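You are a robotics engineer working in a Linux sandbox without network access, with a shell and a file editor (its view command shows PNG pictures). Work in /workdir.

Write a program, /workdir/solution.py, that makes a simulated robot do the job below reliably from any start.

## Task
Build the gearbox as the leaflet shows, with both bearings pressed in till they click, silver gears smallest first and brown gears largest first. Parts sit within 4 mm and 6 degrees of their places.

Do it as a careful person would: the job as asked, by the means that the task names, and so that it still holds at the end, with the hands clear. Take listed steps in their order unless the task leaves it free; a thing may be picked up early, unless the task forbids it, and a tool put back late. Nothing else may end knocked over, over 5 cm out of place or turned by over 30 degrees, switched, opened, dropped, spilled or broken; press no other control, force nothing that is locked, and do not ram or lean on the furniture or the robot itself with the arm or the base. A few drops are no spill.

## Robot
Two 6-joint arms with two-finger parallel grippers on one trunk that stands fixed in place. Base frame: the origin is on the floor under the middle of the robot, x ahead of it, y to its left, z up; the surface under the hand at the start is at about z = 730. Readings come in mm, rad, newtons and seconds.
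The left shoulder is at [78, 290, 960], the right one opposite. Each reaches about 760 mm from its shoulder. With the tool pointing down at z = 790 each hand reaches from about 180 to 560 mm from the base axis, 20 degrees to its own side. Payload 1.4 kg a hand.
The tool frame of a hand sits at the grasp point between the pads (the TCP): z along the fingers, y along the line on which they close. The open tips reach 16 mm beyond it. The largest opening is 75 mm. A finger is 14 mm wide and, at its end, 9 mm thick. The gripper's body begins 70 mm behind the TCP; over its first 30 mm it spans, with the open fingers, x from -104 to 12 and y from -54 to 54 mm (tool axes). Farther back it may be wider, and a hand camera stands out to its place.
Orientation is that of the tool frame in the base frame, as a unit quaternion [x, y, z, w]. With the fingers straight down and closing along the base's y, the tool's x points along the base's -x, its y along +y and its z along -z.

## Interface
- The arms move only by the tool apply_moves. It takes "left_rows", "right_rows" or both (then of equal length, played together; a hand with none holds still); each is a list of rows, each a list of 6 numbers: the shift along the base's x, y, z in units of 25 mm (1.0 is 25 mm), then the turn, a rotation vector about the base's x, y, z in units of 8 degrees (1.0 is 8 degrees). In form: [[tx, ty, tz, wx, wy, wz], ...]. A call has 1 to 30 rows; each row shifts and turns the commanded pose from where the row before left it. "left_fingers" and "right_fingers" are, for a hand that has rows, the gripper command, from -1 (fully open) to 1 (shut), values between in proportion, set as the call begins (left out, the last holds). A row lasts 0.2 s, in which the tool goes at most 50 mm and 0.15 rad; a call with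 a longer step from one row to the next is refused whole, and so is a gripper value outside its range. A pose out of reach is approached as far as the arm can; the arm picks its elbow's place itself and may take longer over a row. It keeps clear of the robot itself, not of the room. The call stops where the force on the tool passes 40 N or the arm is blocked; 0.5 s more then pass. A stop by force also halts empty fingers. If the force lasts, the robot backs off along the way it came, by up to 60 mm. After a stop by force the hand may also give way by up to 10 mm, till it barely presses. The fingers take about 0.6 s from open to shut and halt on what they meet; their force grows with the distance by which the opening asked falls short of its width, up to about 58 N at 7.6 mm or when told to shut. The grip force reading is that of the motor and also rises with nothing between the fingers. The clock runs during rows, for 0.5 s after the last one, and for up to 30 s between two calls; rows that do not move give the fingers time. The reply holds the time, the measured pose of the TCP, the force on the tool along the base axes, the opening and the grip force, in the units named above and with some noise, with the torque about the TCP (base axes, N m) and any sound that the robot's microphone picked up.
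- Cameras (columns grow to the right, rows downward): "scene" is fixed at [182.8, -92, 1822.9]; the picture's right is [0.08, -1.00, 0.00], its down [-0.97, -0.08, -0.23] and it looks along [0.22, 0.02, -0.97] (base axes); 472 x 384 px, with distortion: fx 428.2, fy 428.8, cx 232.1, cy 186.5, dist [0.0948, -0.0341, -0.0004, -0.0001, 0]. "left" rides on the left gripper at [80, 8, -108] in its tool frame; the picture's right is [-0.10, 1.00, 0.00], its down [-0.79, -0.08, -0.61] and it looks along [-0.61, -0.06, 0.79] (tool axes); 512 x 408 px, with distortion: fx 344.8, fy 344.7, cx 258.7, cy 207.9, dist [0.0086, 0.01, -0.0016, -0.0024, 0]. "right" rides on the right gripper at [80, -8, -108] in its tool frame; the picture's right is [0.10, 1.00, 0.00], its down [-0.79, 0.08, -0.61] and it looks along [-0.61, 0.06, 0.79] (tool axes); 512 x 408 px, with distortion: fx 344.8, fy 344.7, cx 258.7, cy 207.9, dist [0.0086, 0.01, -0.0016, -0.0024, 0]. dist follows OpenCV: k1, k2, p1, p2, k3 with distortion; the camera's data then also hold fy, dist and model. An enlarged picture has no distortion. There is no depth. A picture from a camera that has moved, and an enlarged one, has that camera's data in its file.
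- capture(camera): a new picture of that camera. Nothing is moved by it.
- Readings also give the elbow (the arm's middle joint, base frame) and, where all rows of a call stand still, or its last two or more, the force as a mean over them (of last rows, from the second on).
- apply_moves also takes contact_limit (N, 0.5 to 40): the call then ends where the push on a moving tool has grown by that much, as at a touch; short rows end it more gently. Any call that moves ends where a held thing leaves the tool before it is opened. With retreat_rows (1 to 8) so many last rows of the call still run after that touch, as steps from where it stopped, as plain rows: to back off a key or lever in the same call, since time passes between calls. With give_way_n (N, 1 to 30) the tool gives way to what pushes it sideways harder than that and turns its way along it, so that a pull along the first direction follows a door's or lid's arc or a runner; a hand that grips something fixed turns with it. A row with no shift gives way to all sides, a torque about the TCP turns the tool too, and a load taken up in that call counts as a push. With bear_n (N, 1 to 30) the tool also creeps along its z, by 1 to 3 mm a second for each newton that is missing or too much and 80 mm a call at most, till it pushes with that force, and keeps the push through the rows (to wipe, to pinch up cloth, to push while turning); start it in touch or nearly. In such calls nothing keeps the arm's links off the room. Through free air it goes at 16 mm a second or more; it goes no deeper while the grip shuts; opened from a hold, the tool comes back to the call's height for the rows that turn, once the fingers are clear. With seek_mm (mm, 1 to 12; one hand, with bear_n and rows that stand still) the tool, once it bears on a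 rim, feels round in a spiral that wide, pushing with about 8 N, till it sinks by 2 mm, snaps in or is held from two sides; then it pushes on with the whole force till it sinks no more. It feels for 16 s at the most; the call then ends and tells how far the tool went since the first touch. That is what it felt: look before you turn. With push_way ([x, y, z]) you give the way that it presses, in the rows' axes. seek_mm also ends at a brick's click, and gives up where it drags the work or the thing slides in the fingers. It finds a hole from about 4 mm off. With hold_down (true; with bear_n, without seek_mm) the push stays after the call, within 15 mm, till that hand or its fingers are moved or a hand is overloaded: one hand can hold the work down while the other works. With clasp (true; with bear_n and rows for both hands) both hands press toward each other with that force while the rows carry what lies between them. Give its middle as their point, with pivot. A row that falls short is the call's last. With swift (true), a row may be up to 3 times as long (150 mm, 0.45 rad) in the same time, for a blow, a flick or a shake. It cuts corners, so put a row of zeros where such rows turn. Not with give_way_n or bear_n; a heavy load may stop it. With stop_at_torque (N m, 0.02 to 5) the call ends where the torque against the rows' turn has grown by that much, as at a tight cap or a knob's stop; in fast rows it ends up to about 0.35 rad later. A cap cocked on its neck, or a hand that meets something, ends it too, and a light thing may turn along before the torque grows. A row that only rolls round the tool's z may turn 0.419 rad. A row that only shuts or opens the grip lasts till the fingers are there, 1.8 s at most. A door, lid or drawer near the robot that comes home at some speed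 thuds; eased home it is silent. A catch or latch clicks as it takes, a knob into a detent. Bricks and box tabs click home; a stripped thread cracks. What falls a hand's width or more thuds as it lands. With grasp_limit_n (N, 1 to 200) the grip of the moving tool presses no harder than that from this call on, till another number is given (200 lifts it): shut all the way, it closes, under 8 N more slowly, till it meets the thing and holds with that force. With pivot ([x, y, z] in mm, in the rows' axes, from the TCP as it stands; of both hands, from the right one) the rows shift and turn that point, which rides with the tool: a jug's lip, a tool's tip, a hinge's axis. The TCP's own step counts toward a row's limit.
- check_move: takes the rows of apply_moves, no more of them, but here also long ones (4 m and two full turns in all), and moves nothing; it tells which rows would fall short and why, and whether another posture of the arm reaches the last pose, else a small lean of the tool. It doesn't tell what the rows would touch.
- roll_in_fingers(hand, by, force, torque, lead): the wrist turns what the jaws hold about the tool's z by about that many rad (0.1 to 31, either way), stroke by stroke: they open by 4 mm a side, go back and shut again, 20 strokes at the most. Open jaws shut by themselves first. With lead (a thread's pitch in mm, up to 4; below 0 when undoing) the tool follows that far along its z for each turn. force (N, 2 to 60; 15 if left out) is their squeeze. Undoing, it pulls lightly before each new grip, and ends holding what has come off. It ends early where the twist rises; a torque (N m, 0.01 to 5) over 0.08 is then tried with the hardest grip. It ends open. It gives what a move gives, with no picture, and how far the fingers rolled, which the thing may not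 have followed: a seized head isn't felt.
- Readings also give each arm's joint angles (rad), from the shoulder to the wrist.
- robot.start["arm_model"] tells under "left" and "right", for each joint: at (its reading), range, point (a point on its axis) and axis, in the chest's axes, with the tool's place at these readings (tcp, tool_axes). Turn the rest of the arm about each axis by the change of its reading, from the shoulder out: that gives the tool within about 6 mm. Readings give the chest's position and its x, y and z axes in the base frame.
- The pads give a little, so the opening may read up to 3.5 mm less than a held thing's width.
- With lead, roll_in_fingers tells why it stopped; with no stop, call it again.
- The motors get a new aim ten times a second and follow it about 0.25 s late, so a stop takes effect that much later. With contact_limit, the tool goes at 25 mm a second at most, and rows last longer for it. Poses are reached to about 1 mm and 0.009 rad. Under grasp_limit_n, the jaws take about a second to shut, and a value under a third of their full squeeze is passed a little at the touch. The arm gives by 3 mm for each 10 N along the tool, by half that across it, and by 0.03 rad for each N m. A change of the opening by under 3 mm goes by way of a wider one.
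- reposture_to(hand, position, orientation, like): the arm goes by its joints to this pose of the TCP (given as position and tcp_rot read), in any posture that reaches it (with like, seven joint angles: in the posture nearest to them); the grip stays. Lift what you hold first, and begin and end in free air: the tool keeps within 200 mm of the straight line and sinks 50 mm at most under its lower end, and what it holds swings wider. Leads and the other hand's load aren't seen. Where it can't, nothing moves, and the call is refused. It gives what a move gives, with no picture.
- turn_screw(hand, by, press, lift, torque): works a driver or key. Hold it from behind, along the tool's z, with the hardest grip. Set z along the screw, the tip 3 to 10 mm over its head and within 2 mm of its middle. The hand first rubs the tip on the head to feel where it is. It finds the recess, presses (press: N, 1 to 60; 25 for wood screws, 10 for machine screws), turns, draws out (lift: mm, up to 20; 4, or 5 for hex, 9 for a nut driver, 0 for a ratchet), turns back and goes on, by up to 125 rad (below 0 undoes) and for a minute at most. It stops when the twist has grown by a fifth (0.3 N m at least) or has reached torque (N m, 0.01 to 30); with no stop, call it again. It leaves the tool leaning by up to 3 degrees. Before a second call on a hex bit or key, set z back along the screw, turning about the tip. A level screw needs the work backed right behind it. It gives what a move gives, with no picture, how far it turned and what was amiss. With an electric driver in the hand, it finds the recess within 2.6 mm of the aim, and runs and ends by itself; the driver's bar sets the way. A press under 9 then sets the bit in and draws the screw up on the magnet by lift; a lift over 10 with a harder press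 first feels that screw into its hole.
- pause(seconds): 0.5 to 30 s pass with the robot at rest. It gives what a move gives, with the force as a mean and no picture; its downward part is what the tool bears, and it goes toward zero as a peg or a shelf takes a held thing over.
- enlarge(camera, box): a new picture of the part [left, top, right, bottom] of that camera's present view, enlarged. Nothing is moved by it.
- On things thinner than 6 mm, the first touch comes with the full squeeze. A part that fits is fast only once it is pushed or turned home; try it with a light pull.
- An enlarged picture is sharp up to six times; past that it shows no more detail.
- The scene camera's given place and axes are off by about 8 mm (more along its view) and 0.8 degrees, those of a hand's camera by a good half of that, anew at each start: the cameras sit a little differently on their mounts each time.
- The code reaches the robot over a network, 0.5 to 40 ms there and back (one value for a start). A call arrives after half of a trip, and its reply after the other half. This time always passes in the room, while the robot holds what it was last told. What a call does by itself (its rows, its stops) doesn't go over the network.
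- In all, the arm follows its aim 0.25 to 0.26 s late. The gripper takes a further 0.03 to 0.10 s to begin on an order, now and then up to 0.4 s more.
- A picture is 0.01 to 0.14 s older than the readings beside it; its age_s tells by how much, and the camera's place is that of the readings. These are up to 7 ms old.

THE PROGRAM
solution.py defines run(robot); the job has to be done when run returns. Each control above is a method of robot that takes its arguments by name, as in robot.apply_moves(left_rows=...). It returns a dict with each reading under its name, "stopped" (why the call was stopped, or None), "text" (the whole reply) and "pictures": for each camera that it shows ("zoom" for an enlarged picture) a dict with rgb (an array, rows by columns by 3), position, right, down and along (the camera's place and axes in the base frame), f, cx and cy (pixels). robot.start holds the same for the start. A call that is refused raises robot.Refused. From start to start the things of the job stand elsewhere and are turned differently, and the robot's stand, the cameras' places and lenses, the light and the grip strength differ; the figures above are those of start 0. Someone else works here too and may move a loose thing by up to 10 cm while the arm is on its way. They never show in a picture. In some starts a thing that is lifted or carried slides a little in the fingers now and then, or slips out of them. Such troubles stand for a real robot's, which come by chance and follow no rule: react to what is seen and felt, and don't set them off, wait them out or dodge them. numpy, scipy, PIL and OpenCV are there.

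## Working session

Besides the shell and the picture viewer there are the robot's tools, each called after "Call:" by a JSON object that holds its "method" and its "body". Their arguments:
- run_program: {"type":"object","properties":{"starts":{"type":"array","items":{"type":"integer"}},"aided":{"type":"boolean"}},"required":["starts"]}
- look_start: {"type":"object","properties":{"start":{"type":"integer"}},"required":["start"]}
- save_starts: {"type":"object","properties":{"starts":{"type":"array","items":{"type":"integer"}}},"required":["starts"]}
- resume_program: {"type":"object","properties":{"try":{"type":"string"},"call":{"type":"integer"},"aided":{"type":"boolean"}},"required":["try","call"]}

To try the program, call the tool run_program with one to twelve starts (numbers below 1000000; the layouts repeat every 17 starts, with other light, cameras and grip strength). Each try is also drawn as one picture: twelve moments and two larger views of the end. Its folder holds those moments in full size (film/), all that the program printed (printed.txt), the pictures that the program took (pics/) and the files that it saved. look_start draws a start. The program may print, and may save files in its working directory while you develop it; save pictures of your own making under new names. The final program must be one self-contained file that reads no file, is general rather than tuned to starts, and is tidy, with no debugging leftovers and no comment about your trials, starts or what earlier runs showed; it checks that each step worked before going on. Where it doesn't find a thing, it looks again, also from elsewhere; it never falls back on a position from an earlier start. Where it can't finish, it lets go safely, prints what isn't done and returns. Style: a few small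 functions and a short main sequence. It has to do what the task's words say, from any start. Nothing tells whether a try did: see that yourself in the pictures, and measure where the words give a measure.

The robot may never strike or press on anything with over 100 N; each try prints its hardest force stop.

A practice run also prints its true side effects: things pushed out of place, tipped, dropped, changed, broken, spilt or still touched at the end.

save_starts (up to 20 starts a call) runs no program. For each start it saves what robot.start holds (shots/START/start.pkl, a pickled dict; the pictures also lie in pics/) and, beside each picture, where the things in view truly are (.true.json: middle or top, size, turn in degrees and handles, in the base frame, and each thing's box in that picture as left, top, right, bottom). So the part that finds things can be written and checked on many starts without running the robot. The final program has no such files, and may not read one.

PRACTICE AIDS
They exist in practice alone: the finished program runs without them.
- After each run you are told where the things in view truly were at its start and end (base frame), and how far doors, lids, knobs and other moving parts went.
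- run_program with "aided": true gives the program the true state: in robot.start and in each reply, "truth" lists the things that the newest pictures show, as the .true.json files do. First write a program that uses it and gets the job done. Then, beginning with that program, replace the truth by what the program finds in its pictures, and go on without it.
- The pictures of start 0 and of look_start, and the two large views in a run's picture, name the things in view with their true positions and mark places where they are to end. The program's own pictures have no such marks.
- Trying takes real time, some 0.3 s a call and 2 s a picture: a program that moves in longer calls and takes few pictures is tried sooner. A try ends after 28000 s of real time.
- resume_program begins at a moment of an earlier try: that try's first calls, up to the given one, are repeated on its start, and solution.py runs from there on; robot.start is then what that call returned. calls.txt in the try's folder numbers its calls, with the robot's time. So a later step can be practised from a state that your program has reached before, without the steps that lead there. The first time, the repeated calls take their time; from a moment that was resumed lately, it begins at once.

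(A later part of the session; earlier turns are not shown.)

```bash
cd /workdir; cp -r src src_039; wc -l src/*; cat src/a_head.py src/b_models.py
```

```text
   88 src/a_head.py
  361 src/b_models.py
  222 src/c_vision.py
  264 src/d_arm.py
  213 src/e_bench.py
  153 src/f_plan.py
  326 src/g_skills.py
 1627 total
"""Builds the gearbox: bearings, shafts, gears and bridge, in the leaflet's order.

Everything is found by fitting edge models to pictures of the hand cameras. The housing
serves as the gauge that tells how a hand truly stands. Lengths are in mm, angles in
degrees, poses are 4 x 4 matrices in the base frame.
"""
from functools import cached_property

import cv2
import numpy as np
from numpy.linalg import inv, norm
from scipy.spatial.transform import Rotation

TABLE = 730.0
SAFE = TABLE + 112          # whatever travels stays above this
HOPELESS = 500.0            # in planning, a cost of a few points is a liking; this much is a bar
UP = np.array([0.0, 0, 1])
RANDOM = np.random.default_rng(0)


class Setback(Exception):
    """A step did not work; it is tried again from a fresh look."""


class GiveUp(Exception):
    """The job can't be finished."""


class Lost(Setback):
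    def __init__(self, part):
        super().__init__(f"the {part.name} is not where it should be")


# ---------------------------------------------------------------- poses

def pose(position=(0, 0, 0), rotation=(0, 0, 0)):
    """Pose(s) from position(s) and rotation vector(s)."""
    position, rotation = np.broadcast_arrays(np.asarray(position, float), np.radians(rotation))
    result = np.tile(np.eye(4), position.shape[:-1] + (1, 1))
    matrices = Rotation.from_rotvec(rotation.reshape(-1, 3)).as_matrix()
    result[..., :3, :3] = matrices.reshape(result[..., :3, :3].shape)
    result[..., :3, 3] = position
    return result


def turn(axis, angle):
    return pose(rotation=np.multiply.outer(angle, np.eye(3)["xyz".index(axis)]))


DOWN = turn("y", 180)       # the tool with its fingers straight down


def rotation_of(poses):
    matrices = poses[..., :3, :3]
    return Rotation.from_matrix(matrices.reshape(-1, 3, 3)).as_rotvec(degrees=True).reshape(matrices.shape[:-1])


def angle_between(poses, other):
    return norm(rotation_of(poses @ inv(other)), axis=-1)


def carry(poses, points):
    """The points, given in the frame of the pose(s), in the outer frame."""
    moved = np.atleast_2d(points) @ np.swapaxes(poses[..., :3, :3], -1, -2) + poses[..., None, :3, 3]
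    return moved if np.ndim(points) > 1 else moved[..., 0, :]


def nudged(poses, about, shift, rotation):
    """The pose(s) turned about a point and shifted, in the outer frame."""
    return pose(about + shift, rotation) @ pose(-about) @ poses


def heading(vector):
    return np.degrees(np.arctan2(vector[..., 1], vector[..., 0]))


def tilt_of(placed):
    return np.degrees(np.arccos(np.clip(placed[..., 2, 2], -1, 1)))


def dot(vectors, others):
    return (vectors * others).sum(-1)


def unit(vectors):
    return vectors / (norm(vectors, axis=-1, keepdims=True) + 1e-12)


# ---------------------------------------------------------------- shapes
# An edge is a row of a point and the edge's direction there. A thing's edges come in groups,
# and a picture has to show them all for the thing to count as seen. A third group is mere texture.

def circle(radius, z, count, x=0.0, y=0.0):
    angle = np.arange(count) * 2 * np.pi / count
    cos, sin = np.cos(angle), np.sin(angle)
    return np.c_[x + radius * cos, y + radius * sin, 0 * cos + z, -sin, cos, 0 * cos]


def line(start, end, count):
    start, span = np.array(start, float), np.subtract(end, start)
    return np.c_[start + np.outer((np.arange(count) + 0.5) / count, span), np.tile(unit(span), (count, 1))]


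def front(edges):
    return edges[edges[:, 0] > 0.2 * abs(edges[:, 1])]


def carry_edges(poses, edges):
    points = carry(poses, edges[:, :3])
    return np.concatenate([points, carry(poses, edges[:, :3] + edges[:, 3:]) - points], -1).reshape(-1, 6)


class Thing:
    """Something that can be seen. Its frame has the origin under its middle and z up."""
    round = True            # it may stand at any turn about its z
    colour = None           # "brown", "silver" or "red", judged at self.patches
    good = 0.55             # the least score that counts as seen
    shade = 0.0             # how much less will do where it stands steeply, with its face in the shade
    shown = 0.75            # the share of it that a picture should hold
    curved = 1.0            # how much straight edges count against a spot being its middle
    grip_height, leeway = 4.5, 2.5  # where the fingertips come to lie on it, and how exactly
    spare = 4.3             # how much higher they may lie where there is no room beside it
    depth = 0.0             # how far they reach on past that place
    doubt = 2.5             # the tilt that a picture can't be sure of
    lowered, caught = 2.0, 5.0      # heights over its seat: down to which the hand must be free; under which it may let go
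    period = 720.0          # after this turn about its z it looks the same
    steepest = 0.4          # the least cosine between its z and the line to the eye at which to search for it

    def __init__(self, name, radius, height, seat=(0, 0, 0)):
        self.name, self.radius, self.height, self.seat = name, radius, height, pose(seat)
        self.middle = np.array([0, 0, height / 2])
        self.size, self.width = radius, 2 * radius
        self.guides = np.zeros((1, 3))
        self.pose, self.score, self.last_place = None, 0.0, None
        self.placed = self.fitted = False       # let go at its seat; seen to sit there
        self.in_the_way = False                 # it has to be moved before its turn comes
        self.steps, self.tried = 0, []          # steps spent on it; tool poses at which it could not be taken
        self.detour = 14.0      # the cost of setting it down to take it anew

    @property
    def place(self):
        return carry(self.pose, self.middle)

    @property
    def strayed(self):
        """Whether it has once got away, so that it may lean or stand in any way."""
        return self.last_place is not None

    @property
    def doubtful(self):
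        return self.pose is None or not self.fitted and self.score < self.good + 0.2

    @cached_property
    def hull(self):
        return np.vstack(self.body())

    def lumps(self):
        return [carry(self.pose, lump) for lump in self.body()]

    def marks(self):
        """The points of it at which something else might be seen by mistake."""
        return carry(self.pose, np.vstack([self.patches, self.middle]))

    def clearance(self, poses):
        """How far its lowest point is above the table, at each pose."""
        return (poses[..., 2, :3] @ self.hull.T).min(-1) + poses[..., 2, 3] - TABLE

    def forget(self):
        if self.pose is not None:
            self.last_place, self.pose, self.placed = self.place, None, False

    def turned_like(self, placed, other):
        """The pose, turned about its own z to match the other pose as far as the shape allows."""
        angle = heading((inv(placed) @ other)[:3, 0])
        return placed @ turn("z", angle if self.round else 180 * round(angle / 180))

    def holds(self, height=None, skew=0):
        """For each turn and each way of holding it, the tool's pose with the fingertips at that height."""
        slants, offsets = np.array(self.ways(), float).T
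        tips = np.c_[np.clip(slants / 5, -4, 3) * (not self.depth), 0 * slants, 0 * slants + 16 - self.depth]
        places = np.c_[offsets, 0 * slants, 0 * slants + (height or self.grip_height)]
        turns = turn("z", np.arange(0, 360, 10) if self.round else np.array([90, 270]))
        return turns[:, None] @ pose(places) @ turn("x", skew) @ turn("y", -slants) @ DOWN @ pose(-tips)

    def ways(self):
        """The slant between its z and the fingers, and how far past its middle the fingertips lie."""
        steep = [(slant, -6) for slant in (-42, -54, -66, -78, -90)]
        return steep + [(slant, 0) for slant in range(-30, 41, 5)] + [(slant, 2.5) for slant in (44.5, 48, 51)]

    def measure(self, holds):
        """The slant and the offset of these holds."""
        slants = np.degrees(np.arctan2(-holds[..., 2, 0], -holds[..., 2, 2]))
        return slants, norm(carry(holds, (0, 0, 16 - self.depth))[..., :2], axis=-1)

    def rise(self, placed):
        """How far the fingertips must rise from their hold to be clear of it."""
        top = carry(placed, self.hull)[:, 2].max()
        return top - carry(placed, (0, 0, self.grip_height))[2] + 8

    def hold_cost(self, holds):
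        """How ill it would go into its seat from these holds."""
        slants, offsets = self.measure(holds)
        return (slants / 14) ** 2 + (offsets / self.size * 6) ** 2

    def steadied(self, seen, like):
        """The seen pose with the other pose's z, if the two differ by less than a picture can tell."""
        axis = np.degrees(np.cross(seen[:3, 2], like[:3, 2]))
        close = seen[:3, 2] @ like[:3, 2] > np.cos(np.radians(self.doubt))
        return nudged(seen, carry(seen, (0, 0, self.height)), 0, axis) if close else seen

    def lays(self, slant):
        """The ways to set it down on the origin from a hold of this slant. If aslant, it falls flat by itself."""
        tilt = min(-slant - 15, 60) if slant < -35 else 0
        return [pose((0, 0, self.radius * np.sin(np.radians(tilt))), (0, tilt, 0))]

    def visible(self, group, cosine):
        """Which edges of a group show, for each cosine between its z and the line to the eye."""
        on_side = self.round & (self.outline[group][:, 2] < 0.8 * self.height)
        return (cosine[:, None] > self.steepest - 0.35) & ~(on_side & (cosine[:, None] > 0.62))

    def facing(self, poses, eye):
        """The same poses, with x as nearly toward the eye as the shape allows."""
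        return poses @ turn("z", self.period * np.round(heading(carry(inv(poses), eye)) / self.period))

    def rests(self, grain):
        """Batches of random ways in which it may be turned on spots whose edges run along these headings."""
        count = len(grain)
        tilts = [RANDOM.uniform(0, 35, count) * (RANDOM.random(count) < 0.5)]
        tilts += [RANDOM.uniform(35, 115, count).clip(0, 90) for _ in range(3 * self.strayed)]
        return [turn("z", RANDOM.uniform(0, 360, count)) @ turn("x", tilt) @ turn("z", 7 * grain) for tilt in tilts]

    def resting(self, poses, floor):
        """How likely it is that it rests at these poses, on something of this height."""
        odd = 0 if self.strayed else self.odd_tilt(poses)
        return 1 / (1 + ((self.clearance(poses) - floor - 3) / 28) ** 4 + (odd / 45) ** 4)

    def odd_tilt(self, poses):
        return tilt_of(poses)

    def body(self):
        """Convex lumps of points that enclose it."""
        return [np.vstack([circle(self.radius, z, 16)[:, :3] for z in (0, self.height)])]


class Bearing(Thing):
    colour, good, shade, doubt, period = "red", 0.65, 0.1, 6.5, 0.1

    def __init__(self, name, radius, height, seat):
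        super().__init__(name, radius, height, seat)
        side = [line((0, y, 0.5), (0, y, 0.8 * height), 10) for y in (radius, -radius)] + [front(circle(radius, 0.5, 60))]
        rings = [circle(share * radius, height, 40) for share in (0.98, 0.577, 0.845, 0.436)]
        self.outline = [np.vstack(rings[:2] + side), np.vstack(rings[2:])]
        self.patches = circle(0.71 * radius, height, 24)[:, :3]
        self.grip_height, self.leeway, self.spare = 0.48 * height, 0.17 * height, 0.2 * height
        self.entry, self.lowered, self.caught = 35 - seat[2], 27.5 - seat[2], 29.5 - seat[2]


class Gear(Thing):
    shade = 0.14

    def __init__(self, name, teeth, seat):
        pitch = 0.8 * teeth
        super().__init__(name, pitch - 0.6, 13.0, seat)
        self.colour = "brown" if "brown" in name else "silver"
        bore = 11.0 if self.colour == "brown" else 8.85
        root, tip, face = pitch - 2.3, pitch + 0.75, 11.5
        tooth = np.vstack([line((root, 1.75 * side, face), (tip, 0.66 * side, face), 4)[1:3] for side in (1, -1)]
                          + [circle(tip, face, 1), circle(root, face, 2 * teeth)[1:2]])
        ridge = np.vstack([line((tip, y, 2), (tip, y, 11), 4) for y in (0.66, -0.66)] + [circle(tip, 2, 1)])
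        self.period = 360 / teeth
        turns = turn("z", np.arange(teeth) * self.period)
        self.outline = [np.vstack([carry_edges(turns, tooth), front(carry_edges(turns, ridge))]),
                        np.vstack([circle(bore + 2.85, 12.7, 36), circle(bore + 0.7, 12.9, 36), circle(bore, 11.2, 40)])]
        self.patches = circle((bore + 1 + root) / 2, 12, 24)[:, :3]
        self.entry, self.lowered, self.caught = 97 - seat[2], max(64 - seat[2], 2), 70 - seat[2]


class Shaft(Thing):
    good, curved, steepest, period = 0.43, 0.0, -1, 0.1
    grip_height, leeway, spare, depth, doubt = 47.0, 3.0, 2.0, 4.5, 0.0
    entry, caught = 24.0, 10.0

    def __init__(self, name, journal, spline, seat):
        super().__init__(name, spline, 78.0, seat)
        self.colour = "brown" if "brown" in name else "shiny"
        collar = spline + 3.1
        self.profile = np.array([(0, journal - 1.2), (1.2, journal), (20.7, journal), (20.71, collar), (23.4, collar),
                                 (23.41, spline), (61, spline), (63.4, spline - 1.85), (63.41, 5.6), (74.5, 5.6), (78, 2.95)])
        self.size = 22.0
        self.patches = line((0, 0, 25), (0, 0, 70), 24)[:, :3]
        rings = [circle(radius, z, int(3 * radius))
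                 for z, radius in [(0.4, journal - 0.5), *np.delete(self.profile, (0, 1, 6), 0)]]
        flanks = [line((0, side * radius, low), (0, side * radius, high), count) for side in (1, -1)
                  for radius, low, high, count in ((journal, 2, 20, 10), (spline, 24, 61, 20), (5.6, 64, 74, 8))]
        ribs = carry_edges(turn("z", np.linspace(-50, 50, 17)), line((spline, 0, 27), (spline, 0, 58), 5))
        self.outline = [np.vstack(rings), np.vstack(flanks), ribs]
        eyes = carry(turn("y", np.arange(0, 181, 5)), (0, 0, 250)) + self.middle
        self.sights = [np.array([self.unhidden(edges[:, :3], eye) for eye in eyes]) for edges in self.outline]

    def unhidden(self, points, eye):
        ray = points[:, None] + unit(eye - points)[:, None] * np.r_[0.5, 1:12, 12:60:2][:, None]
        return ~(norm(ray[..., :2], axis=-1) < np.interp(ray[..., 2], *self.profile.T, 0, 0) - 0.4).any(1)

    def visible(self, group, cosine):
        shown = self.sights[group][np.round(np.degrees(np.arccos(cosine)) / 5).astype(int)]
        return shown * (abs(cosine) < 0.97)[:, None]

    def rests(self, grain):
        spreads = (6, 30, 30) if self.strayed else (6,)
        return [turn("z", grain)] + [turn("z", grain) @ turn("y", RANDOM.normal(90, s, len(grain))) for s in spreads]

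    def ways(self):
        return [(slant, 0) for slant in np.r_[-120:-70:10, 5:61:5, 70:130:10]] + [(65, -2)]

    def hold_cost(self, holds):
        slants = self.measure(holds)[0]
        return np.where(abs(slants - 33) < 35, np.minimum(((slants - 20) / 8) ** 2, abs(slants) / 12 + 1), 80)

    def lays(self, slant):
        return [np.eye(4), pose((-39, 0, self.radius + 2.5)) @ turn("y", 94)]

    def odd_tilt(self, poses):
        return np.minimum(3 * tilt_of(poses), 1.6 * abs(tilt_of(poses) - 90))

    def body(self):
        return [np.vstack([circle(radius, z, 12)[:, :3] for z, radius in self.profile[index:index + 2]])
                for index in (1, 3, 5)] + [np.vstack([circle(5.6, z, 12)[:, :3] for z in (63, 78)])]


class Bridge(Thing):
    round, colour, shown, curved = False, "silver", 0.6, 0.0
    grip_height, entry = 4.0, 19.0
    HOLES = ((-78, 4.6), (-21.6, 6.3), (21.6, 6.3), (78, 4.6))

    def __init__(self, name, seat):
        super().__init__(name, 9.0, 12.0, seat)
        self.size, self.guides = 55.0, np.array([(0, -60, 0), (0, 60, 0)])
        rings = [circle(radius, z, count, y=y) for y, bore in self.HOLES
                 for radius, z, count in ((13.95, 12, 32), (bore + 1.6, 12, 20), (bore, 10.1, 20))]
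        sides = [line((x, start, 10.8), (x, end, 10.8), 10)
                 for x in (-8.6, 8.6) for start, end in ((-66, -34), (-9, 9), (34, 66))]
        edges = np.vstack(rings + sides)
        self.outline = [edges[edges[:, 1] < 0], edges[edges[:, 1] > 0]]
        self.patches = np.array([(0, y, 11) for y in (-60, -50, -40, -4, 4, 40, 50, 60)], float)

    def ways(self):
        return [(slant, offset) for slant in range(-30, 46, 5) for offset in (0, 50, -50)]

    def rests(self, grain):
        leans = [RANDOM.normal(0, (15, 25, 0), (len(grain), 3)) for _ in range(3 * self.strayed)]
        return [turn("z", grain + 90) @ pose(rotation=lean) for lean in [(0, 0, 0)] + leans]

    def body(self):
        bar = np.array([(x, y, z) for x in (-9, 9) for y in (-78, 78) for z in (1, 11)], float)
        return [bar] + [np.vstack([circle(14, z, 12, y=y)[:, :3] for z in (0, 12)]) for y, _ in self.HOLES]


class Housing(Thing):
    round, good, shown = False, 0.5, 0.3
    BOSSES = [(side * x, y) for x, y in ((56.4, 0), (34.6, 84), (41.8, -84.1)) for side in (1, -1)]
    WALLS = ((58.16, 98.2, 0.672), (52.27, 91.62, 0.617))
    POCKETS = ((21.6, 18), (-21.6, 24))

    def __init__(self):
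        super().__init__("housing", 75.0, 40.0)
        parts = []
        for side in (1, -1):
            parts += [line((74.3 * side, -112, 8), (74.3 * side, 112, 8), 30),
                      line((-72, 114.2 * side, 8), (72, 114.2 * side, 8), 20),
                      circle(7.3, 8, 14, 63, 103.2 * side), circle(7.3, 8, 14, -63, 103.2 * side),
                      circle(6.9, 77, 20, y=78 * side), circle(2.5, 85.5, 10, y=78 * side)]
        for x, y in self.BOSSES:
            parts += [circle(7.2, 29.3, 14, x, y), circle(3.3, 29.3, 10, x, y)]
        for wall in (self.wall(*shape) for shape in self.WALLS):
            parts.append(wall[norm(wall[:, None, :2] - self.BOSSES, axis=2).min(1) > 10])
        self.edges = np.vstack(parts + [circle(radius, 29.1, 40, y=y) for y, radius in self.POCKETS])
        self.fitted, self.score = True, 0.5

    def marks(self):
        return carry(self.pose, [(0, y, z) for y in (-78, 78) for z in (40, 55, 70)])

    def fence(self, x, y, margin):
        """The height of the other things on the table. They stand outside the parts' area, the tall ones far off."""
        x, y = x - self.place[0], abs(y - self.place[1])
        beside, corner = np.maximum(x - 315, y - 410), np.minimum(x - 170, y - 405)
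        return TABLE + np.maximum(2.5 * (beside + margin), 20 * (corner + margin)).clip(0)

    def seen_from(self, eye):
        """Leaves out the edges that the wall hides from this point of its frame, and adds the flanks of the posts."""
        points = self.edges[:, :3]
        shares = (np.arange(13, 30, 4)[:, None] - points[:, 2]) / (eye[2] - points[:, 2])
        x, y, _ = np.moveaxis(points + shares[..., None] * (eye - points), -1, 0)
        hidden = (points[:, 2] < 20) & (abs(x / (58 - 0.0665 * y)) ** 3 + abs(y / 98) ** 3 < 1).any(0)
        flanks = []
        for foot in np.array([(0, -78, 0), (0, 78, 0)]):
            across = np.cross(unit(eye - foot - 60 * UP), UP)
            flanks += [line(foot + radius * unit(across) + low * UP, foot + radius * unit(across) + high * UP,
                            int(0.6 * (high - low) * norm(across) ** 4))
                       for radius, low, high in ((7, 30, 76), (-7, 30, 76), (4, 77, 84), (-4, 77, 84))]
        self.outline = [np.vstack([self.edges[~hidden]] + flanks)]

    @staticmethod
    def wall(width, length, power):
        angle = np.linspace(0, 2 * np.pi, 2001)
        y = length * np.sign(np.sin(angle)) * abs(np.sin(angle)) ** power
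        x = (width - 0.0665 * y) * np.sign(np.cos(angle)) * abs(np.cos(angle)) ** power
        way = np.r_[0, np.cumsum(np.hypot(np.diff(x), np.diff(y)))]
        even = np.linspace(0, way[-1], 481)
        points = np.c_[np.interp(even, way, x), np.interp(even, way, y), 0 * even + 29.1]
        return np.c_[points[1::3], unit(points[2::3] - points[:-1:3])]

    def rests(self, grain):
        return [pose(rotation=RANDOM.normal(0, (3, 3, 6), (len(grain), 3)))]

    def body(self):
        def prism(ring, top):
            return np.vstack([np.c_[ring[:, :2], 0 * ring[:, 0] + z] for z in (0, top)])
        plate = np.array([(75, 115), (-75, 115), (-75, -115), (75, -115)])
        wall = np.stack([self.wall(*shape)[::5] for shape in self.WALLS], 1)
        posts = ([(x, y, 7.2, 30) for x, y in self.BOSSES] + [(x, y, 7.3, 15) for x in (-63, 63) for y in (-103, 103)]
                 + [(0, y, radius, 29.5) for y, radius in self.POCKETS] + [(0, -78, 7, 87), (0, 78, 7, 87)])
        return ([prism(plate, 8)] + [prism(np.vstack(piece), 30) for piece in zip(wall, np.roll(wall, 1, 0))]
                + [prism(circle(radius, 0, 12, x, y), top) for x, y, radius, top in posts])


class Fingers(Thing):
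    """The outline of both fingers as their camera sees it, in the tool frame."""
    round, good, steepest = False, 0.7, -1
    CORNERS = np.array([(-34.9, 0, -24.6), (-7.3, 0.2, 16), (5.3, 0.1, 16.1), (6.2, 2.7, 16.2),
                        (6.3, 7.6, -11.9), (7.5, 18.8, -41)])

    def __init__(self, opening):
        super().__init__("fingers", 40.0, 0.0)
        corners = self.CORNERS + (0, opening / 2, 0)
        one = np.vstack([line(corners[i], corners[i + 1], count) for i, count in enumerate((20, 10, 6, 24, 20))])
        self.outline = [one, one * (1, -1, 1, 1, -1, 1)]


def leaflet_parts():
    """The parts in the order in which they go in, each with its place in the housing."""
    small, large = 21.6, -21.6
    return [Bearing("small bearing", 14, 8, (0, small, 26)), Bearing("large bearing", 20, 12, (0, large, 22)),
            Shaft("silver shaft", 5.7, 8.2, (0, small, 13)), Shaft("brown shaft", 8.1, 10.1, (0, large, 13)),
            Gear("large brown gear", 34, (0, large, 37)), Gear("small silver gear", 20, (0, small, 37)),
            Gear("medium brown gear", 30, (0, large, 50)), Gear("medium silver gear", 24, (0, small, 50)),
            Gear("small brown gear", 25, (0, large, 63)), Gear("large silver gear", 29, (0, small, 63)),
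            Bridge("bridge", (0, 0, 77))]
```

```bash
cd /workdir; cat src/f_plan.py
```

```text
# ---------------------------------------------------------------- planning

MARGINS = ((0, HOPELESS), (2, 15), (4, 6), (8, 2), (16, 1), (28, 0.5))     # the price of coming that close to a thing
STYLES = ((0, 14, 0, False), (6, 7, 0, False), (10, 12, 8, False), (10, 12, -8, False),    # of taking a part: the price,
          (16, 12, 0, True), (20, 7, 0, True), (24, 10, 8, True), (24, 10, -8, True))      # play, skew, whether high up


def skin(corners, step):
    """Points all over the surface of a lump of eight corners."""
    points = np.reshape(corners, (2, 2, 2, 3)).astype(float)
    for axis in range(3):
        first, last = np.moveaxis(points, axis, 0)
        points = np.moveaxis(np.linspace(first, last, int(norm(last - first, axis=-1).max() / step) + 2), 0, axis)
    outer = np.ones(points.shape[:3], bool)
    outer[1:-1, 1:-1, 1:-1] = False
    return points[outer]


def hand_points(opening):
    """Points on the fingers and their way in, the gripper's body and its camera, in the tool frame."""
    way_in = [(x, side * (opening / 2 - 4), 16) for x in (-6, 0, 6) for side in (1, -1)]
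    return np.vstack([skin(lump, step) for lump, step in zip(hand_lumps(opening), [7] * 4 + [11] * 4)] + [way_in])


def raised(tools, height):
    return pose(np.multiply.outer(height, (0, 0, 1))) @ tools


def aloft(arm, tools, points):
    """The poses, raised till the points are at a safe height, and drawn back as suits the arm and its camera."""
    lift = np.maximum(SAFE - carry(tools, points)[..., 2].min(-1, keepdims=True), 0)
    back, inward = tools[..., :3, 2] * (-1, -1, 0), unit((arm.base - tools[..., :3, 3]) * (1, 1, 0))
    options = np.array([pose(lift * ((0, 0, 1) + slope * back) + pull * inward) @ tools
                        for pull in (0, 20, 40, 60) for slope in (0.8, 0.4, 0)])
    best = np.maximum(arm.strain(options), 0.6).argmin(0)
    return np.take_along_axis(options, best[None, ..., None, None], 0)[0]


class Relief:
    """Height maps of all that the hand must not touch, grown by each of the margins."""

    def __init__(self, bench, but, later=False):
        """With later, it is as it will be when the turn of the part that is left out has come."""
        lumps = bench.housing.lumps()
        for index, part in enumerate(bench.parts):
            placed = bench.seat(part) if later and index < bench.parts.index(but) else part.pose
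            if part is not but and placed is not None:
                lumps += [carry(placed, lump) for lump in part.body()]
        lumps.sort(key=lambda lump: lump[:, 2].max())
        self.maps, self.clutter = [], bench.clutter
        for margin, _ in MARGINS:
            self.maps.append(bench.housing.fence(GRID_X, GRID_Y, margin))
            for lump in lumps:
                cv2.fillConvexPoly(self.maps[-1], footprint(lump), lump[:, 2].max())
                cv2.polylines(self.maps[-1], [footprint(lump)], True, lump[:, 2].max(), 2 * margin + 1)

    def cost(self, points):
        """For each set of points, how close it comes to things, and how cluttered the table is under it."""
        close = sum(price * (points[..., 2] < map_values(heights, points)).any(-1)
                    for heights, (_, price) in zip(self.maps, MARGINS))
        low = np.clip((TABLE + 30 - points[..., 2]) / 20, 0, 1)
        return close + 10 * (map_values(self.clutter, points) * low).max(-1)


def strain_cost(arm, tools, rise):
    strain = np.maximum(arm.strain(tools), arm.strain(raised(tools, rise)))
    return 30 * np.maximum(strain - 0.3, 0) ** 2 + 1.5 * strain + HOPELESS * (strain > 1)


def effort(arm, relief, tools, opening, rise):
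    """The cost of coming down on each pose from so much above it."""
    cost = strain_cost(arm, tools, rise)
    able, points = cost < HOPELESS, hand_points(opening)
    if able.any():
        near = raised(tools[able], rise)
        high = aloft(arm, near, points[::5])
        between = 0.6 * near + 0.4 * high
        cost[able] += sum(relief.cost(carry(tools[able], points[(points[:, 2] > -62) == fingers])) for fingers in (0, 1))
        cost[able] += 0.3 * relief.cost(carry(between, points[::2]))
        cost[able] += HOPELESS * (np.maximum(arm.strain(high), arm.strain(between)) > 1)
    return cost


def seat_effort(bench, arm, relief, part, holds):
    """For each hold, the least cost of taking the part to its seat, and the pose it then has there."""
    seats = bench.seat(part) @ turn("z", np.arange(0, 360, 10 if part.round else 180))
    tools = raised(seats[:, None] @ holds, part.lowered)
    cost = effort(arm, relief, tools, part.width + 8, part.entry - part.lowered)
    blind = abs(part.measure(holds)[0]) > 44        # the camera would not see the housing
    return cost.min(0) + part.hold_cost(holds) + HOPELESS * blind, seats[cost.argmin(0)]


def onward_cost(bench, arm, relief, part, detour):
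    """For each way of holding the part, the cost of taking it to its seat, or of setting it down to take it anew."""
    holds = part.holds()[0]
    return np.minimum(seat_effort(bench, arm, relief, part, holds)[0], detour + 0.3 * part.hold_cost(holds))


def plan_pick(bench, part, later=False):
    """The best way to take the part: its cost, the arm, the tool's pose in the part's frame and the fingers' play."""
    relief, plans = Relief(bench, part, later), []
    onward = [onward_cost(bench, arm, relief, part, part.detour) for arm in bench.arms]
    for price, play, skew, high in STYLES:
        if any(plan[0] < price for plan in plans):
            break
        holds = part.holds(skew=skew)
        tools = raised(part.pose, max(-part.clearance(part.pose), 0) + high * part.spare) @ holds
        price += tilt_of(tools @ DOWN) / 30
        for tool in part.tried:
            price += 10 * np.exp(-(angle_between(tools, tool) / 25) ** 2 - (norm(part.place - tool[:3, 3]) / 60) ** 2)
        for arm, rest in zip(bench.arms, onward):
            cost = effort(arm, relief, tools, part.width + play, part.rise(part.pose))
            cost += price + rest + angle_between(tools, arm.tool) / 60
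            plans.append((cost.min(), arm, holds.reshape(-1, 4, 4)[cost.argmin()], play))
    return min(plans, key=lambda plan: plan[0])


def plan_retake(bench, part, places):
    """For each of these poses of the part, the least cost of taking it there and onward, and the tool's pose."""
    relief, holds, costs, tools = Relief(bench, part, True), part.holds(), [], []
    under_table = carry(places[0] @ holds, hand_points(part.width + 14)[::3])[..., 2].min(-1) < TABLE
    holds, under_table = (values[::3 if part.round else 1] for values in (holds, under_table))
    for arm in bench.arms:
        onward = onward_cost(bench, arm, relief, part, 30) + HOPELESS * under_table
        for best in np.argsort(onward, axis=None)[:8]:
            tools.append(places @ holds.reshape(-1, 4, 4)[best])
            costs.append(onward.flat[best] + strain_cost(arm, tools[-1], 30))
    return np.min(costs, 0).clip(0, 70), np.array(tools)[np.argmin(costs, 0), np.arange(len(places))]


def plan_spot(bench, arm, part, laid):
    """The cost and the tool's pose of setting the held part down at the best free place, to be taken again there."""
    relief = Relief(bench, part)
    room = cv2.distanceTransform(((bench.clutter < 0.3) & (relief.maps[0] <= TABLE)).astype(np.uint8), cv2.DIST_L2, 5)
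    _, fields, sizes, _ = cv2.connectedComponentsWithStats((room > 8).astype(np.uint8))
    room *= (sizes[:, -1] > 20000)[fields]      # a small field is the top of something
    spots = bench.housing.pose[:3, 3] + [(x, y, 0) for x in range(-80, 240, 16) for y in range(-320, 340, 16)]
    spots = spots[np.argsort(-map_values(room, spots))[:300]]
    places = (pose(spots)[:, None] @ turn("z", np.arange(0, 360, 20)) @ laid).reshape(-1, 4, 4)
    grips, hand = turn("z", np.arange(0, 360, 5)) @ inv(arm.grip), hand_points(part.width + 14)
    cost, again = plan_retake(bench, part, places)
    for points in (carry(places, part.hull[::3]), carry(again, hand[::9])):
        cost += np.maximum(28 - (map_values(room, points) + (points[..., 2] - TABLE - 25).clip(0)).min(1), 0) ** 2 / 25
    tools = places @ (grips[(laid @ grips)[:, 2, 2].argmin()] if part.round else grips[0])
    drop = max(TABLE - carry(tools[0], hand)[:, 2].min() - 2, 0)     # where the hand would meet the table first
    tools = raised(tools, drop + 3)
    best = np.argsort(cost + strain_cost(arm, tools, 30) + 3 * RANDOM.random(len(cost)))[:500]
    cost = cost[best] + effort(arm, relief, tools[best], part.width + 14, 30) + drop ** 2 / 4
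    cost += Relief(bench, part, True).cost(carry(again[best], hand)).clip(0, 30)
    return cost.min(), raised(tools[best[cost.argmin()]], -3)
```

```bash
cd /workdir; cat src/g_skills.py
```

```text
# ---------------------------------------------------------------- handling a part

def steer(arm, aim, points, tolerance, tries=5):
    """Looks and moves in turn till these points of the tool are over those of the pose that aim gives.
    Tells how far off it ends."""
    for done in range(tries + 1):
        goal = aim()
        shifts, angle = carry(goal, points) - carry(arm.tool, points), angle_between(goal, arm.tool)
        off = max(norm(shifts[:, :2], axis=1).max(), abs(shifts[:, 2].mean()) - 2.5, angle / 1.5)
        if off < tolerance * (1 + 0.15 * done) or done == tries:
            return off
        arm.nudge(goal, exact=True)


def load_points(arm):
    return np.vstack([hand_points(arm.opening)] + arm.held_lumps(np.eye(4)))


def rise_clear(arm):
    """Goes straight up as far as the arm easily can, then back to a safe height."""
    points = load_points(arm)
    lack = SAFE - carry(arm.tool, points)[:, 2].min()
    if lack > 8:
        heights = np.linspace(np.clip(lack - 70, 0, 22), lack, 20)
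        arm.move(raised(arm.tool, heights[arm.strain(raised(arm.tool, heights)) < 0.7].max(initial=heights[0])), 0.3)
        arm.travel(aloft(arm, arm.tool, points), 0.6)


def come_over(bench, arm, goal, rise):
    """Travels to the safe height over the goal."""
    if not bench.use(arm).travel(aloft(arm, raised(goal, rise), load_points(arm)), 0.6 if arm.held else 1.0):
        raise Setback(f"the {arm.name} arm did not get where it was sent")


def look_over(bench, arm, part):
    """Brings the map up to date round the part, which may have been moved."""
    face = (turn("z", -heading(part.place - arm.base)) @ part.pose)[:3, 2]
    steep = part.shade > 0 and tilt_of(part.pose) > 35
    bench.face(arm, part.place, 230, steep * np.clip(heading(-face), -80, 80), steep * 25)
    if norm(part.place - bench.housing.place) < 190:
        bench.sight_housing(arm, 15)
    if not bench.track(arm, part, 18):
        raise Lost(part)
    view = bench.look(arm, part, 90)
    view.hide(arm.lumps() + part.lumps())
    bench.scan(arm, view, [other for other in bench.parts if other is not part and not other.fitted], -0.1)
    bench.note_clutter(view, part.place, part.size + 70)
    bench.clear_round(part)


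def reach_for(bench, arm, part, hold, play):
    """Steers the open fingers down to their hold on the part."""
    like, rise = part.pose, part.rise(part.pose)

    def aim(height, slack=5):
        if arm.sees(part, part.pose) and not bench.track(arm, part, slack):
            if height and arm.sees(part, part.pose, -0.05) and len(part.tried) < 3:
                raise Lost(part)
        return raised(part.turned_like(part.pose, like) @ hold, height)

    arm.nudge(raised(like @ hold, rise + 16), exact=True)
    arm.nudge(aim(rise, 10), exact=True)
    if steer(arm, lambda: aim(rise), TIPS, play / 7) > 5:
        raise Setback(f"the hand did not get over the {part.name}")
    miss = (part.turned_like(part.pose, like) @ hold - arm.tool)[:3, 3]
    for grace in (0, 0, part.spare, part.spare + 1):
        arm.nudge(pose(miss) @ arm.tool)
        miss = (aim(0) - arm.tool)[:3, 3]
        if abs(miss[2]) < max(part.leeway, grace + 1) and norm(miss[:2]) < 3 + grace / 2:
            return
        miss *= 0.8
    raise Setback(f"the fingers did not get down round the {part.name}")


def draw_in(bench, part):
    """Drags a part that lies too far out a little closer. The open hand lies on its side, one fingertip in the bore."""
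    arm = bench.nearest_arm(part.place)
    out = unit((part.place - arm.base) * (1, 1, 0))
    grips = np.array([turn("z", heading(out)) @ turn("y", -pitch) @ turn("z", 90 * side) @ DOWN @ pose((0, -39 * side, -16))
                      for pitch in range(30, 66, 2) for side in (1, -1)])

    def aim(height):
        return pose(carry(part.pose, (0, 0, part.height + height)) + 2 * out)

    costs = effort(arm, Relief(bench, part), aim(-5) @ grips, 70, 20) + tilt_of(grips @ DOWN) / 3
    grip = grips[costs.argmin()]
    come_over(bench, arm, aim(0) @ grip, 20)
    arm.open(75)
    for height in (36, 12, 12):
        arm.nudge(aim(height) @ grip, exact=True)
        bench.track(arm, part, 6)
    arm.touch_down((aim(-4) @ grip)[2, 3])
    arm.send([np.r_[-2 * out, 0, 0, 0]] * 20, bear_n=2, push_way=[0, 0, -1])
    part.pose = pose(-20 * out) @ part.pose
    rise_clear(arm)


def pick(bench, part):
    """Takes the part and lifts it."""
    arm = plan_pick(bench, part)[1]
    look_over(bench, arm, part)
    cost, arm, hold, play = plan_pick(bench, part)
    far = min(norm((part.place - arm.base)[:2]) for arm in bench.arms) > 640
    flat_ring = isinstance(part, (Gear, Bearing)) and tilt_of(part.pose) < 15
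    if far and flat_ring and (cost > HOPELESS or arm.strain(part.pose @ hold) > 0.7):
        return draw_in(bench, part)
    part.tried.append(part.pose @ hold)
    if cost > HOPELESS:
        part.forget()
        raise Setback(f"there is no way to take the {part.name}")
    come_over(bench, arm, part.pose @ hold, part.rise(part.pose))
    arm.open(part.width + play)
    reach_for(bench, arm, part, hold, play)
    arm.shut(part)
    part.tried.pop()
    rise_clear(arm)


def check_hold(arm):
    """Finds how the part sits in the fingers, unless it can't be seen there. Tells whether all is well."""
    part = arm.held
    if not arm.sees(part, arm.tool @ arm.grip):
        return True
    view = arm.look(np.vstack(arm.held_lumps(arm.tool)), 200)
    view.hide([])
    for slack in (4, 15):
        expected = arm.tool @ arm.grip
        score, seen = view.follow(part, expected, slack)
        if view.believes(part, score + 0.13, seen):
            arm.grip = inv(arm.tool) @ part.steadied(seen, expected)
            return True
    return False


def gauged(bench, arm, goal):
    """Hands the goal back once the housing has shown where the tool truly is."""
    if not any(bench.sight_housing(arm, slack) for slack in (4, 12, 20)):
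        raise Setback("lost sight of the housing")
    return goal


def lower(bench, arm, part, seated, width):
    """Lowers the part from over its seat, feeling round for it if need be. Tells whether it is caught there."""
    def miss():
        goal = gauged(bench, arm, seated)
        return (carry(arm.tool @ arm.grip, part.guides) - carry(goal @ arm.grip, part.guides)).mean(0)

    height = part.lowered if isinstance(part, Gear) else -6
    arm.nudge(raised(arm.tool, seated[2, 3] + height - arm.tool[2, 3]), limit=13)
    offset = miss()
    if isinstance(part, Bearing) or offset[2] > part.caught:
        arm.bear_down(15, seek_mm=width)
        offset = miss()
    return offset[2] < part.caught and norm(offset[:2]) < (2.2 if isinstance(part, Bearing) else 5)


def place(bench, arm, part, like):
    """Takes the held part to its seat, and lets go once it is caught there."""
    def over_seat(height):
        return raised(part.turned_like(bench.seat(part), like) @ inv(arm.grip), height)

    come_over(bench, arm, over_seat(0), part.entry)
    arm.nudge(over_seat(part.entry + (4 if bench.sight_housing(arm, 10) else 14)), exact=True)
    for width in (6, 9, 9):
        check_hold(arm)
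        if steer(arm, lambda: gauged(bench, arm, over_seat(part.entry)), carry(arm.grip, part.guides), 0.9, 6) > 4:
            continue
        if lower(bench, arm, part, over_seat(0), width):
            arm.open(part.width + 8)
            part.placed = True
            return rise_clear(arm)
        arm.move(raised(arm.tool, (over_seat(part.entry + 8) - arm.tool)[2, 3]), 0.2)
    for below in bench.stack(part.seat[1, 3])[-1:]:
        below.fitted, below.placed = False, True
    raise Setback(f"the {part.name} did not go in")


def set_down(bench, arm):
    """Puts the held part on a free spot of the table."""
    part = arm.held
    plans = [plan_spot(bench, arm, part, laid) for laid in part.lays(part.measure(inv(arm.grip))[0])]
    cost, goal = min(plans, key=lambda plan: plan[0])
    if cost > HOPELESS:
        raise Setback(f"there is no room to set the {part.name} down")
    cv2.fillConvexPoly(bench.clutter, footprint(np.vstack(arm.held_lumps(goal))), 1)
    come_over(bench, arm, goal, 30)
    arm.nudge(raised(goal, 28))
    arm.nudge(raised(goal, 14), exact=True)
    arm.touch_down(goal[2, 3])
    if (arm.tool - goal)[2, 3] > 16:
        raise Setback(f"the {part.name} did not get down to the table")
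    arm.open(part.width + 14)
    if part.odd_tilt(part.pose) > 22:
        part.forget()
    rise_clear(arm)


def deliver(bench, arm, part):
    """Takes the held part to its seat or, if its turn has not come or the hold is no good, to the table."""
    if not arm.spoilt:
        arm.spoilt, part.in_the_way = True, False
        if not check_hold(arm):
            raise Setback(f"can't tell how the {part.name} sits in the fingers")
        if not all(other.fitted for other in bench.parts[:bench.parts.index(part)]):
            return set_down(bench, arm)
        cost, seats = seat_effort(bench, arm, Relief(bench, part), part, inv(arm.grip)[None])
        if cost[0] < part.detour + 8:
            return place(bench, arm, part, seats[0])
    part.detour = min(2 * part.detour, 60)
    set_down(bench, arm)


def press(bench, arm, part, force):
    """Pushes on a bearing with both fingertips, one of them on its high side, or on the top of its shaft."""
    opening = 1.3 * part.radius if isinstance(part, Bearing) else 0
    tools = bench.seat(part) @ part.holds(part.height + part.depth).reshape(-1, 4, 4)
    cost = effort(arm, Relief(bench, part), raised(tools, 1), opening, 10) + (tilt_of(tools @ DOWN) / 10) ** 2
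    cost += angle_between(tools, arm.tool) / 30 + 60 * abs(tools[:, :2, 0] @ part.pose[:2, 2])
    goal = raised(tools[cost.argmin()], 14)
    come_over(bench, arm, goal, 0)
    arm.open(opening)
    arm.nudge(goal, exact=True)
    steer(arm, lambda: gauged(bench, arm, goal), TIPS, 1.5)
    clicks = arm.clicks
    arm.nudge(raised(arm.tool, -24), limit=12)
    if arm.clicks <= clicks:
        arm.bear_down(force)
    rise_clear(arm)


def inspect(bench, part):
    """Looks how the part lies in the housing, if need be from several sides. Tells how far off it is."""
    arm, offs = bench.busy, []
    for swing in (None, 0, 40, -40):
        if swing is not None:
            bench.face(arm, part.place, 230, swing)
        if bench.sight_housing(arm, 10) and (bench.track(arm, part, 8) or bench.track(arm, part, 20)):
            offs.append(bench.off_seat(part))
            if offs[-1] < 1 or offs[-1] > 1.6 or len(offs) == 2:
                return offs[-1]
    raise Lost(part)


def make_fast(bench, part):
    """Sees that the part sits, and presses the bearings till each has clicked, this part's first."""
    off = inspect(bench, part)
    if off < 4 and bench.loose():
        y = part.seat[1, 3] or bench.parts[0].seat[1, 3]
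        for force in (20, 30):
            for pressed in bench.stack(y)[:2][-1:] + bench.stack(-y)[:2][-1:]:
                if bench.loose():
                    press(bench, bench.busy, pressed, force)
        off = inspect(bench, part)
    part.fitted = off < 1 and not (isinstance(part, Bearing) and bench.loose() and part.steps < 12)
    part.placed = False


def recover(bench, part, setback):
    """Takes note of a part that has gone, and brings the hand to a safe height."""
    for _ in range(3):
        print(f"Trying again: {setback}.")
        if isinstance(setback, Lost):
            part.forget()
        try:
            bench.busy.rest(1.0)
            return rise_clear(bench.busy)
        except Setback as further:
            setback = further
    raise GiveUp(f"the {bench.busy.name} arm is stuck")


def shut_in(bench, part):
    """Whether the part could be taken now, but hardly once the gearbox has grown."""
    if part.pose is None or norm(part.place - bench.housing.place) > 220:
        return False
    later = plan_pick(bench, part, later=True)[0]
    return later > 25 and later > plan_pick(bench, part)[0] + 3


def work_on(bench, part):
    """Does what the part needs next."""
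    part.steps += 1
    if part.steps > 36:
        raise GiveUp(f"the {part.name} could not be brought to its place")
    try:
        if bench.busy.held:
            deliver(bench, bench.busy, part)
        elif part.pose is None:
            bench.find_again(part)
        elif part.placed:
            make_fast(bench, part)
        else:
            pick(bench, part)
    except Setback as setback:
        recover(bench, part, setback)


def withdraw(bench):
    """Sets down what a hand still holds, and takes both hands out of the way."""
    for arm in bench.arms:
        try:
            rise_clear(arm)
            if arm.held:
                set_down(bench, arm)
            arm.park()
        except (Setback, GiveUp) as setback:
            print(f"Could not withdraw: {setback}.")


def run(robot):
    bench = Bench(robot)
    try:
        for arm in bench.arms:
            bench.find_housing(arm)
        bench.survey(bench.parts, least=12)
        for part in bench.parts[3:]:
            part.in_the_way = shut_in(bench, part)
        while part := bench.next_part():
            work_on(bench, part)
        print("The gearbox is built" + (", but a bearing would not click." if bench.loose() else "."))
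    except (GiveUp, Setback, robot.Refused) as reason:
        missing = ", ".join(part.name for part in bench.parts if not part.fitted)
        print(f"Stopped, as {reason}. Not built in: {missing}.")
    withdraw(bench)
```

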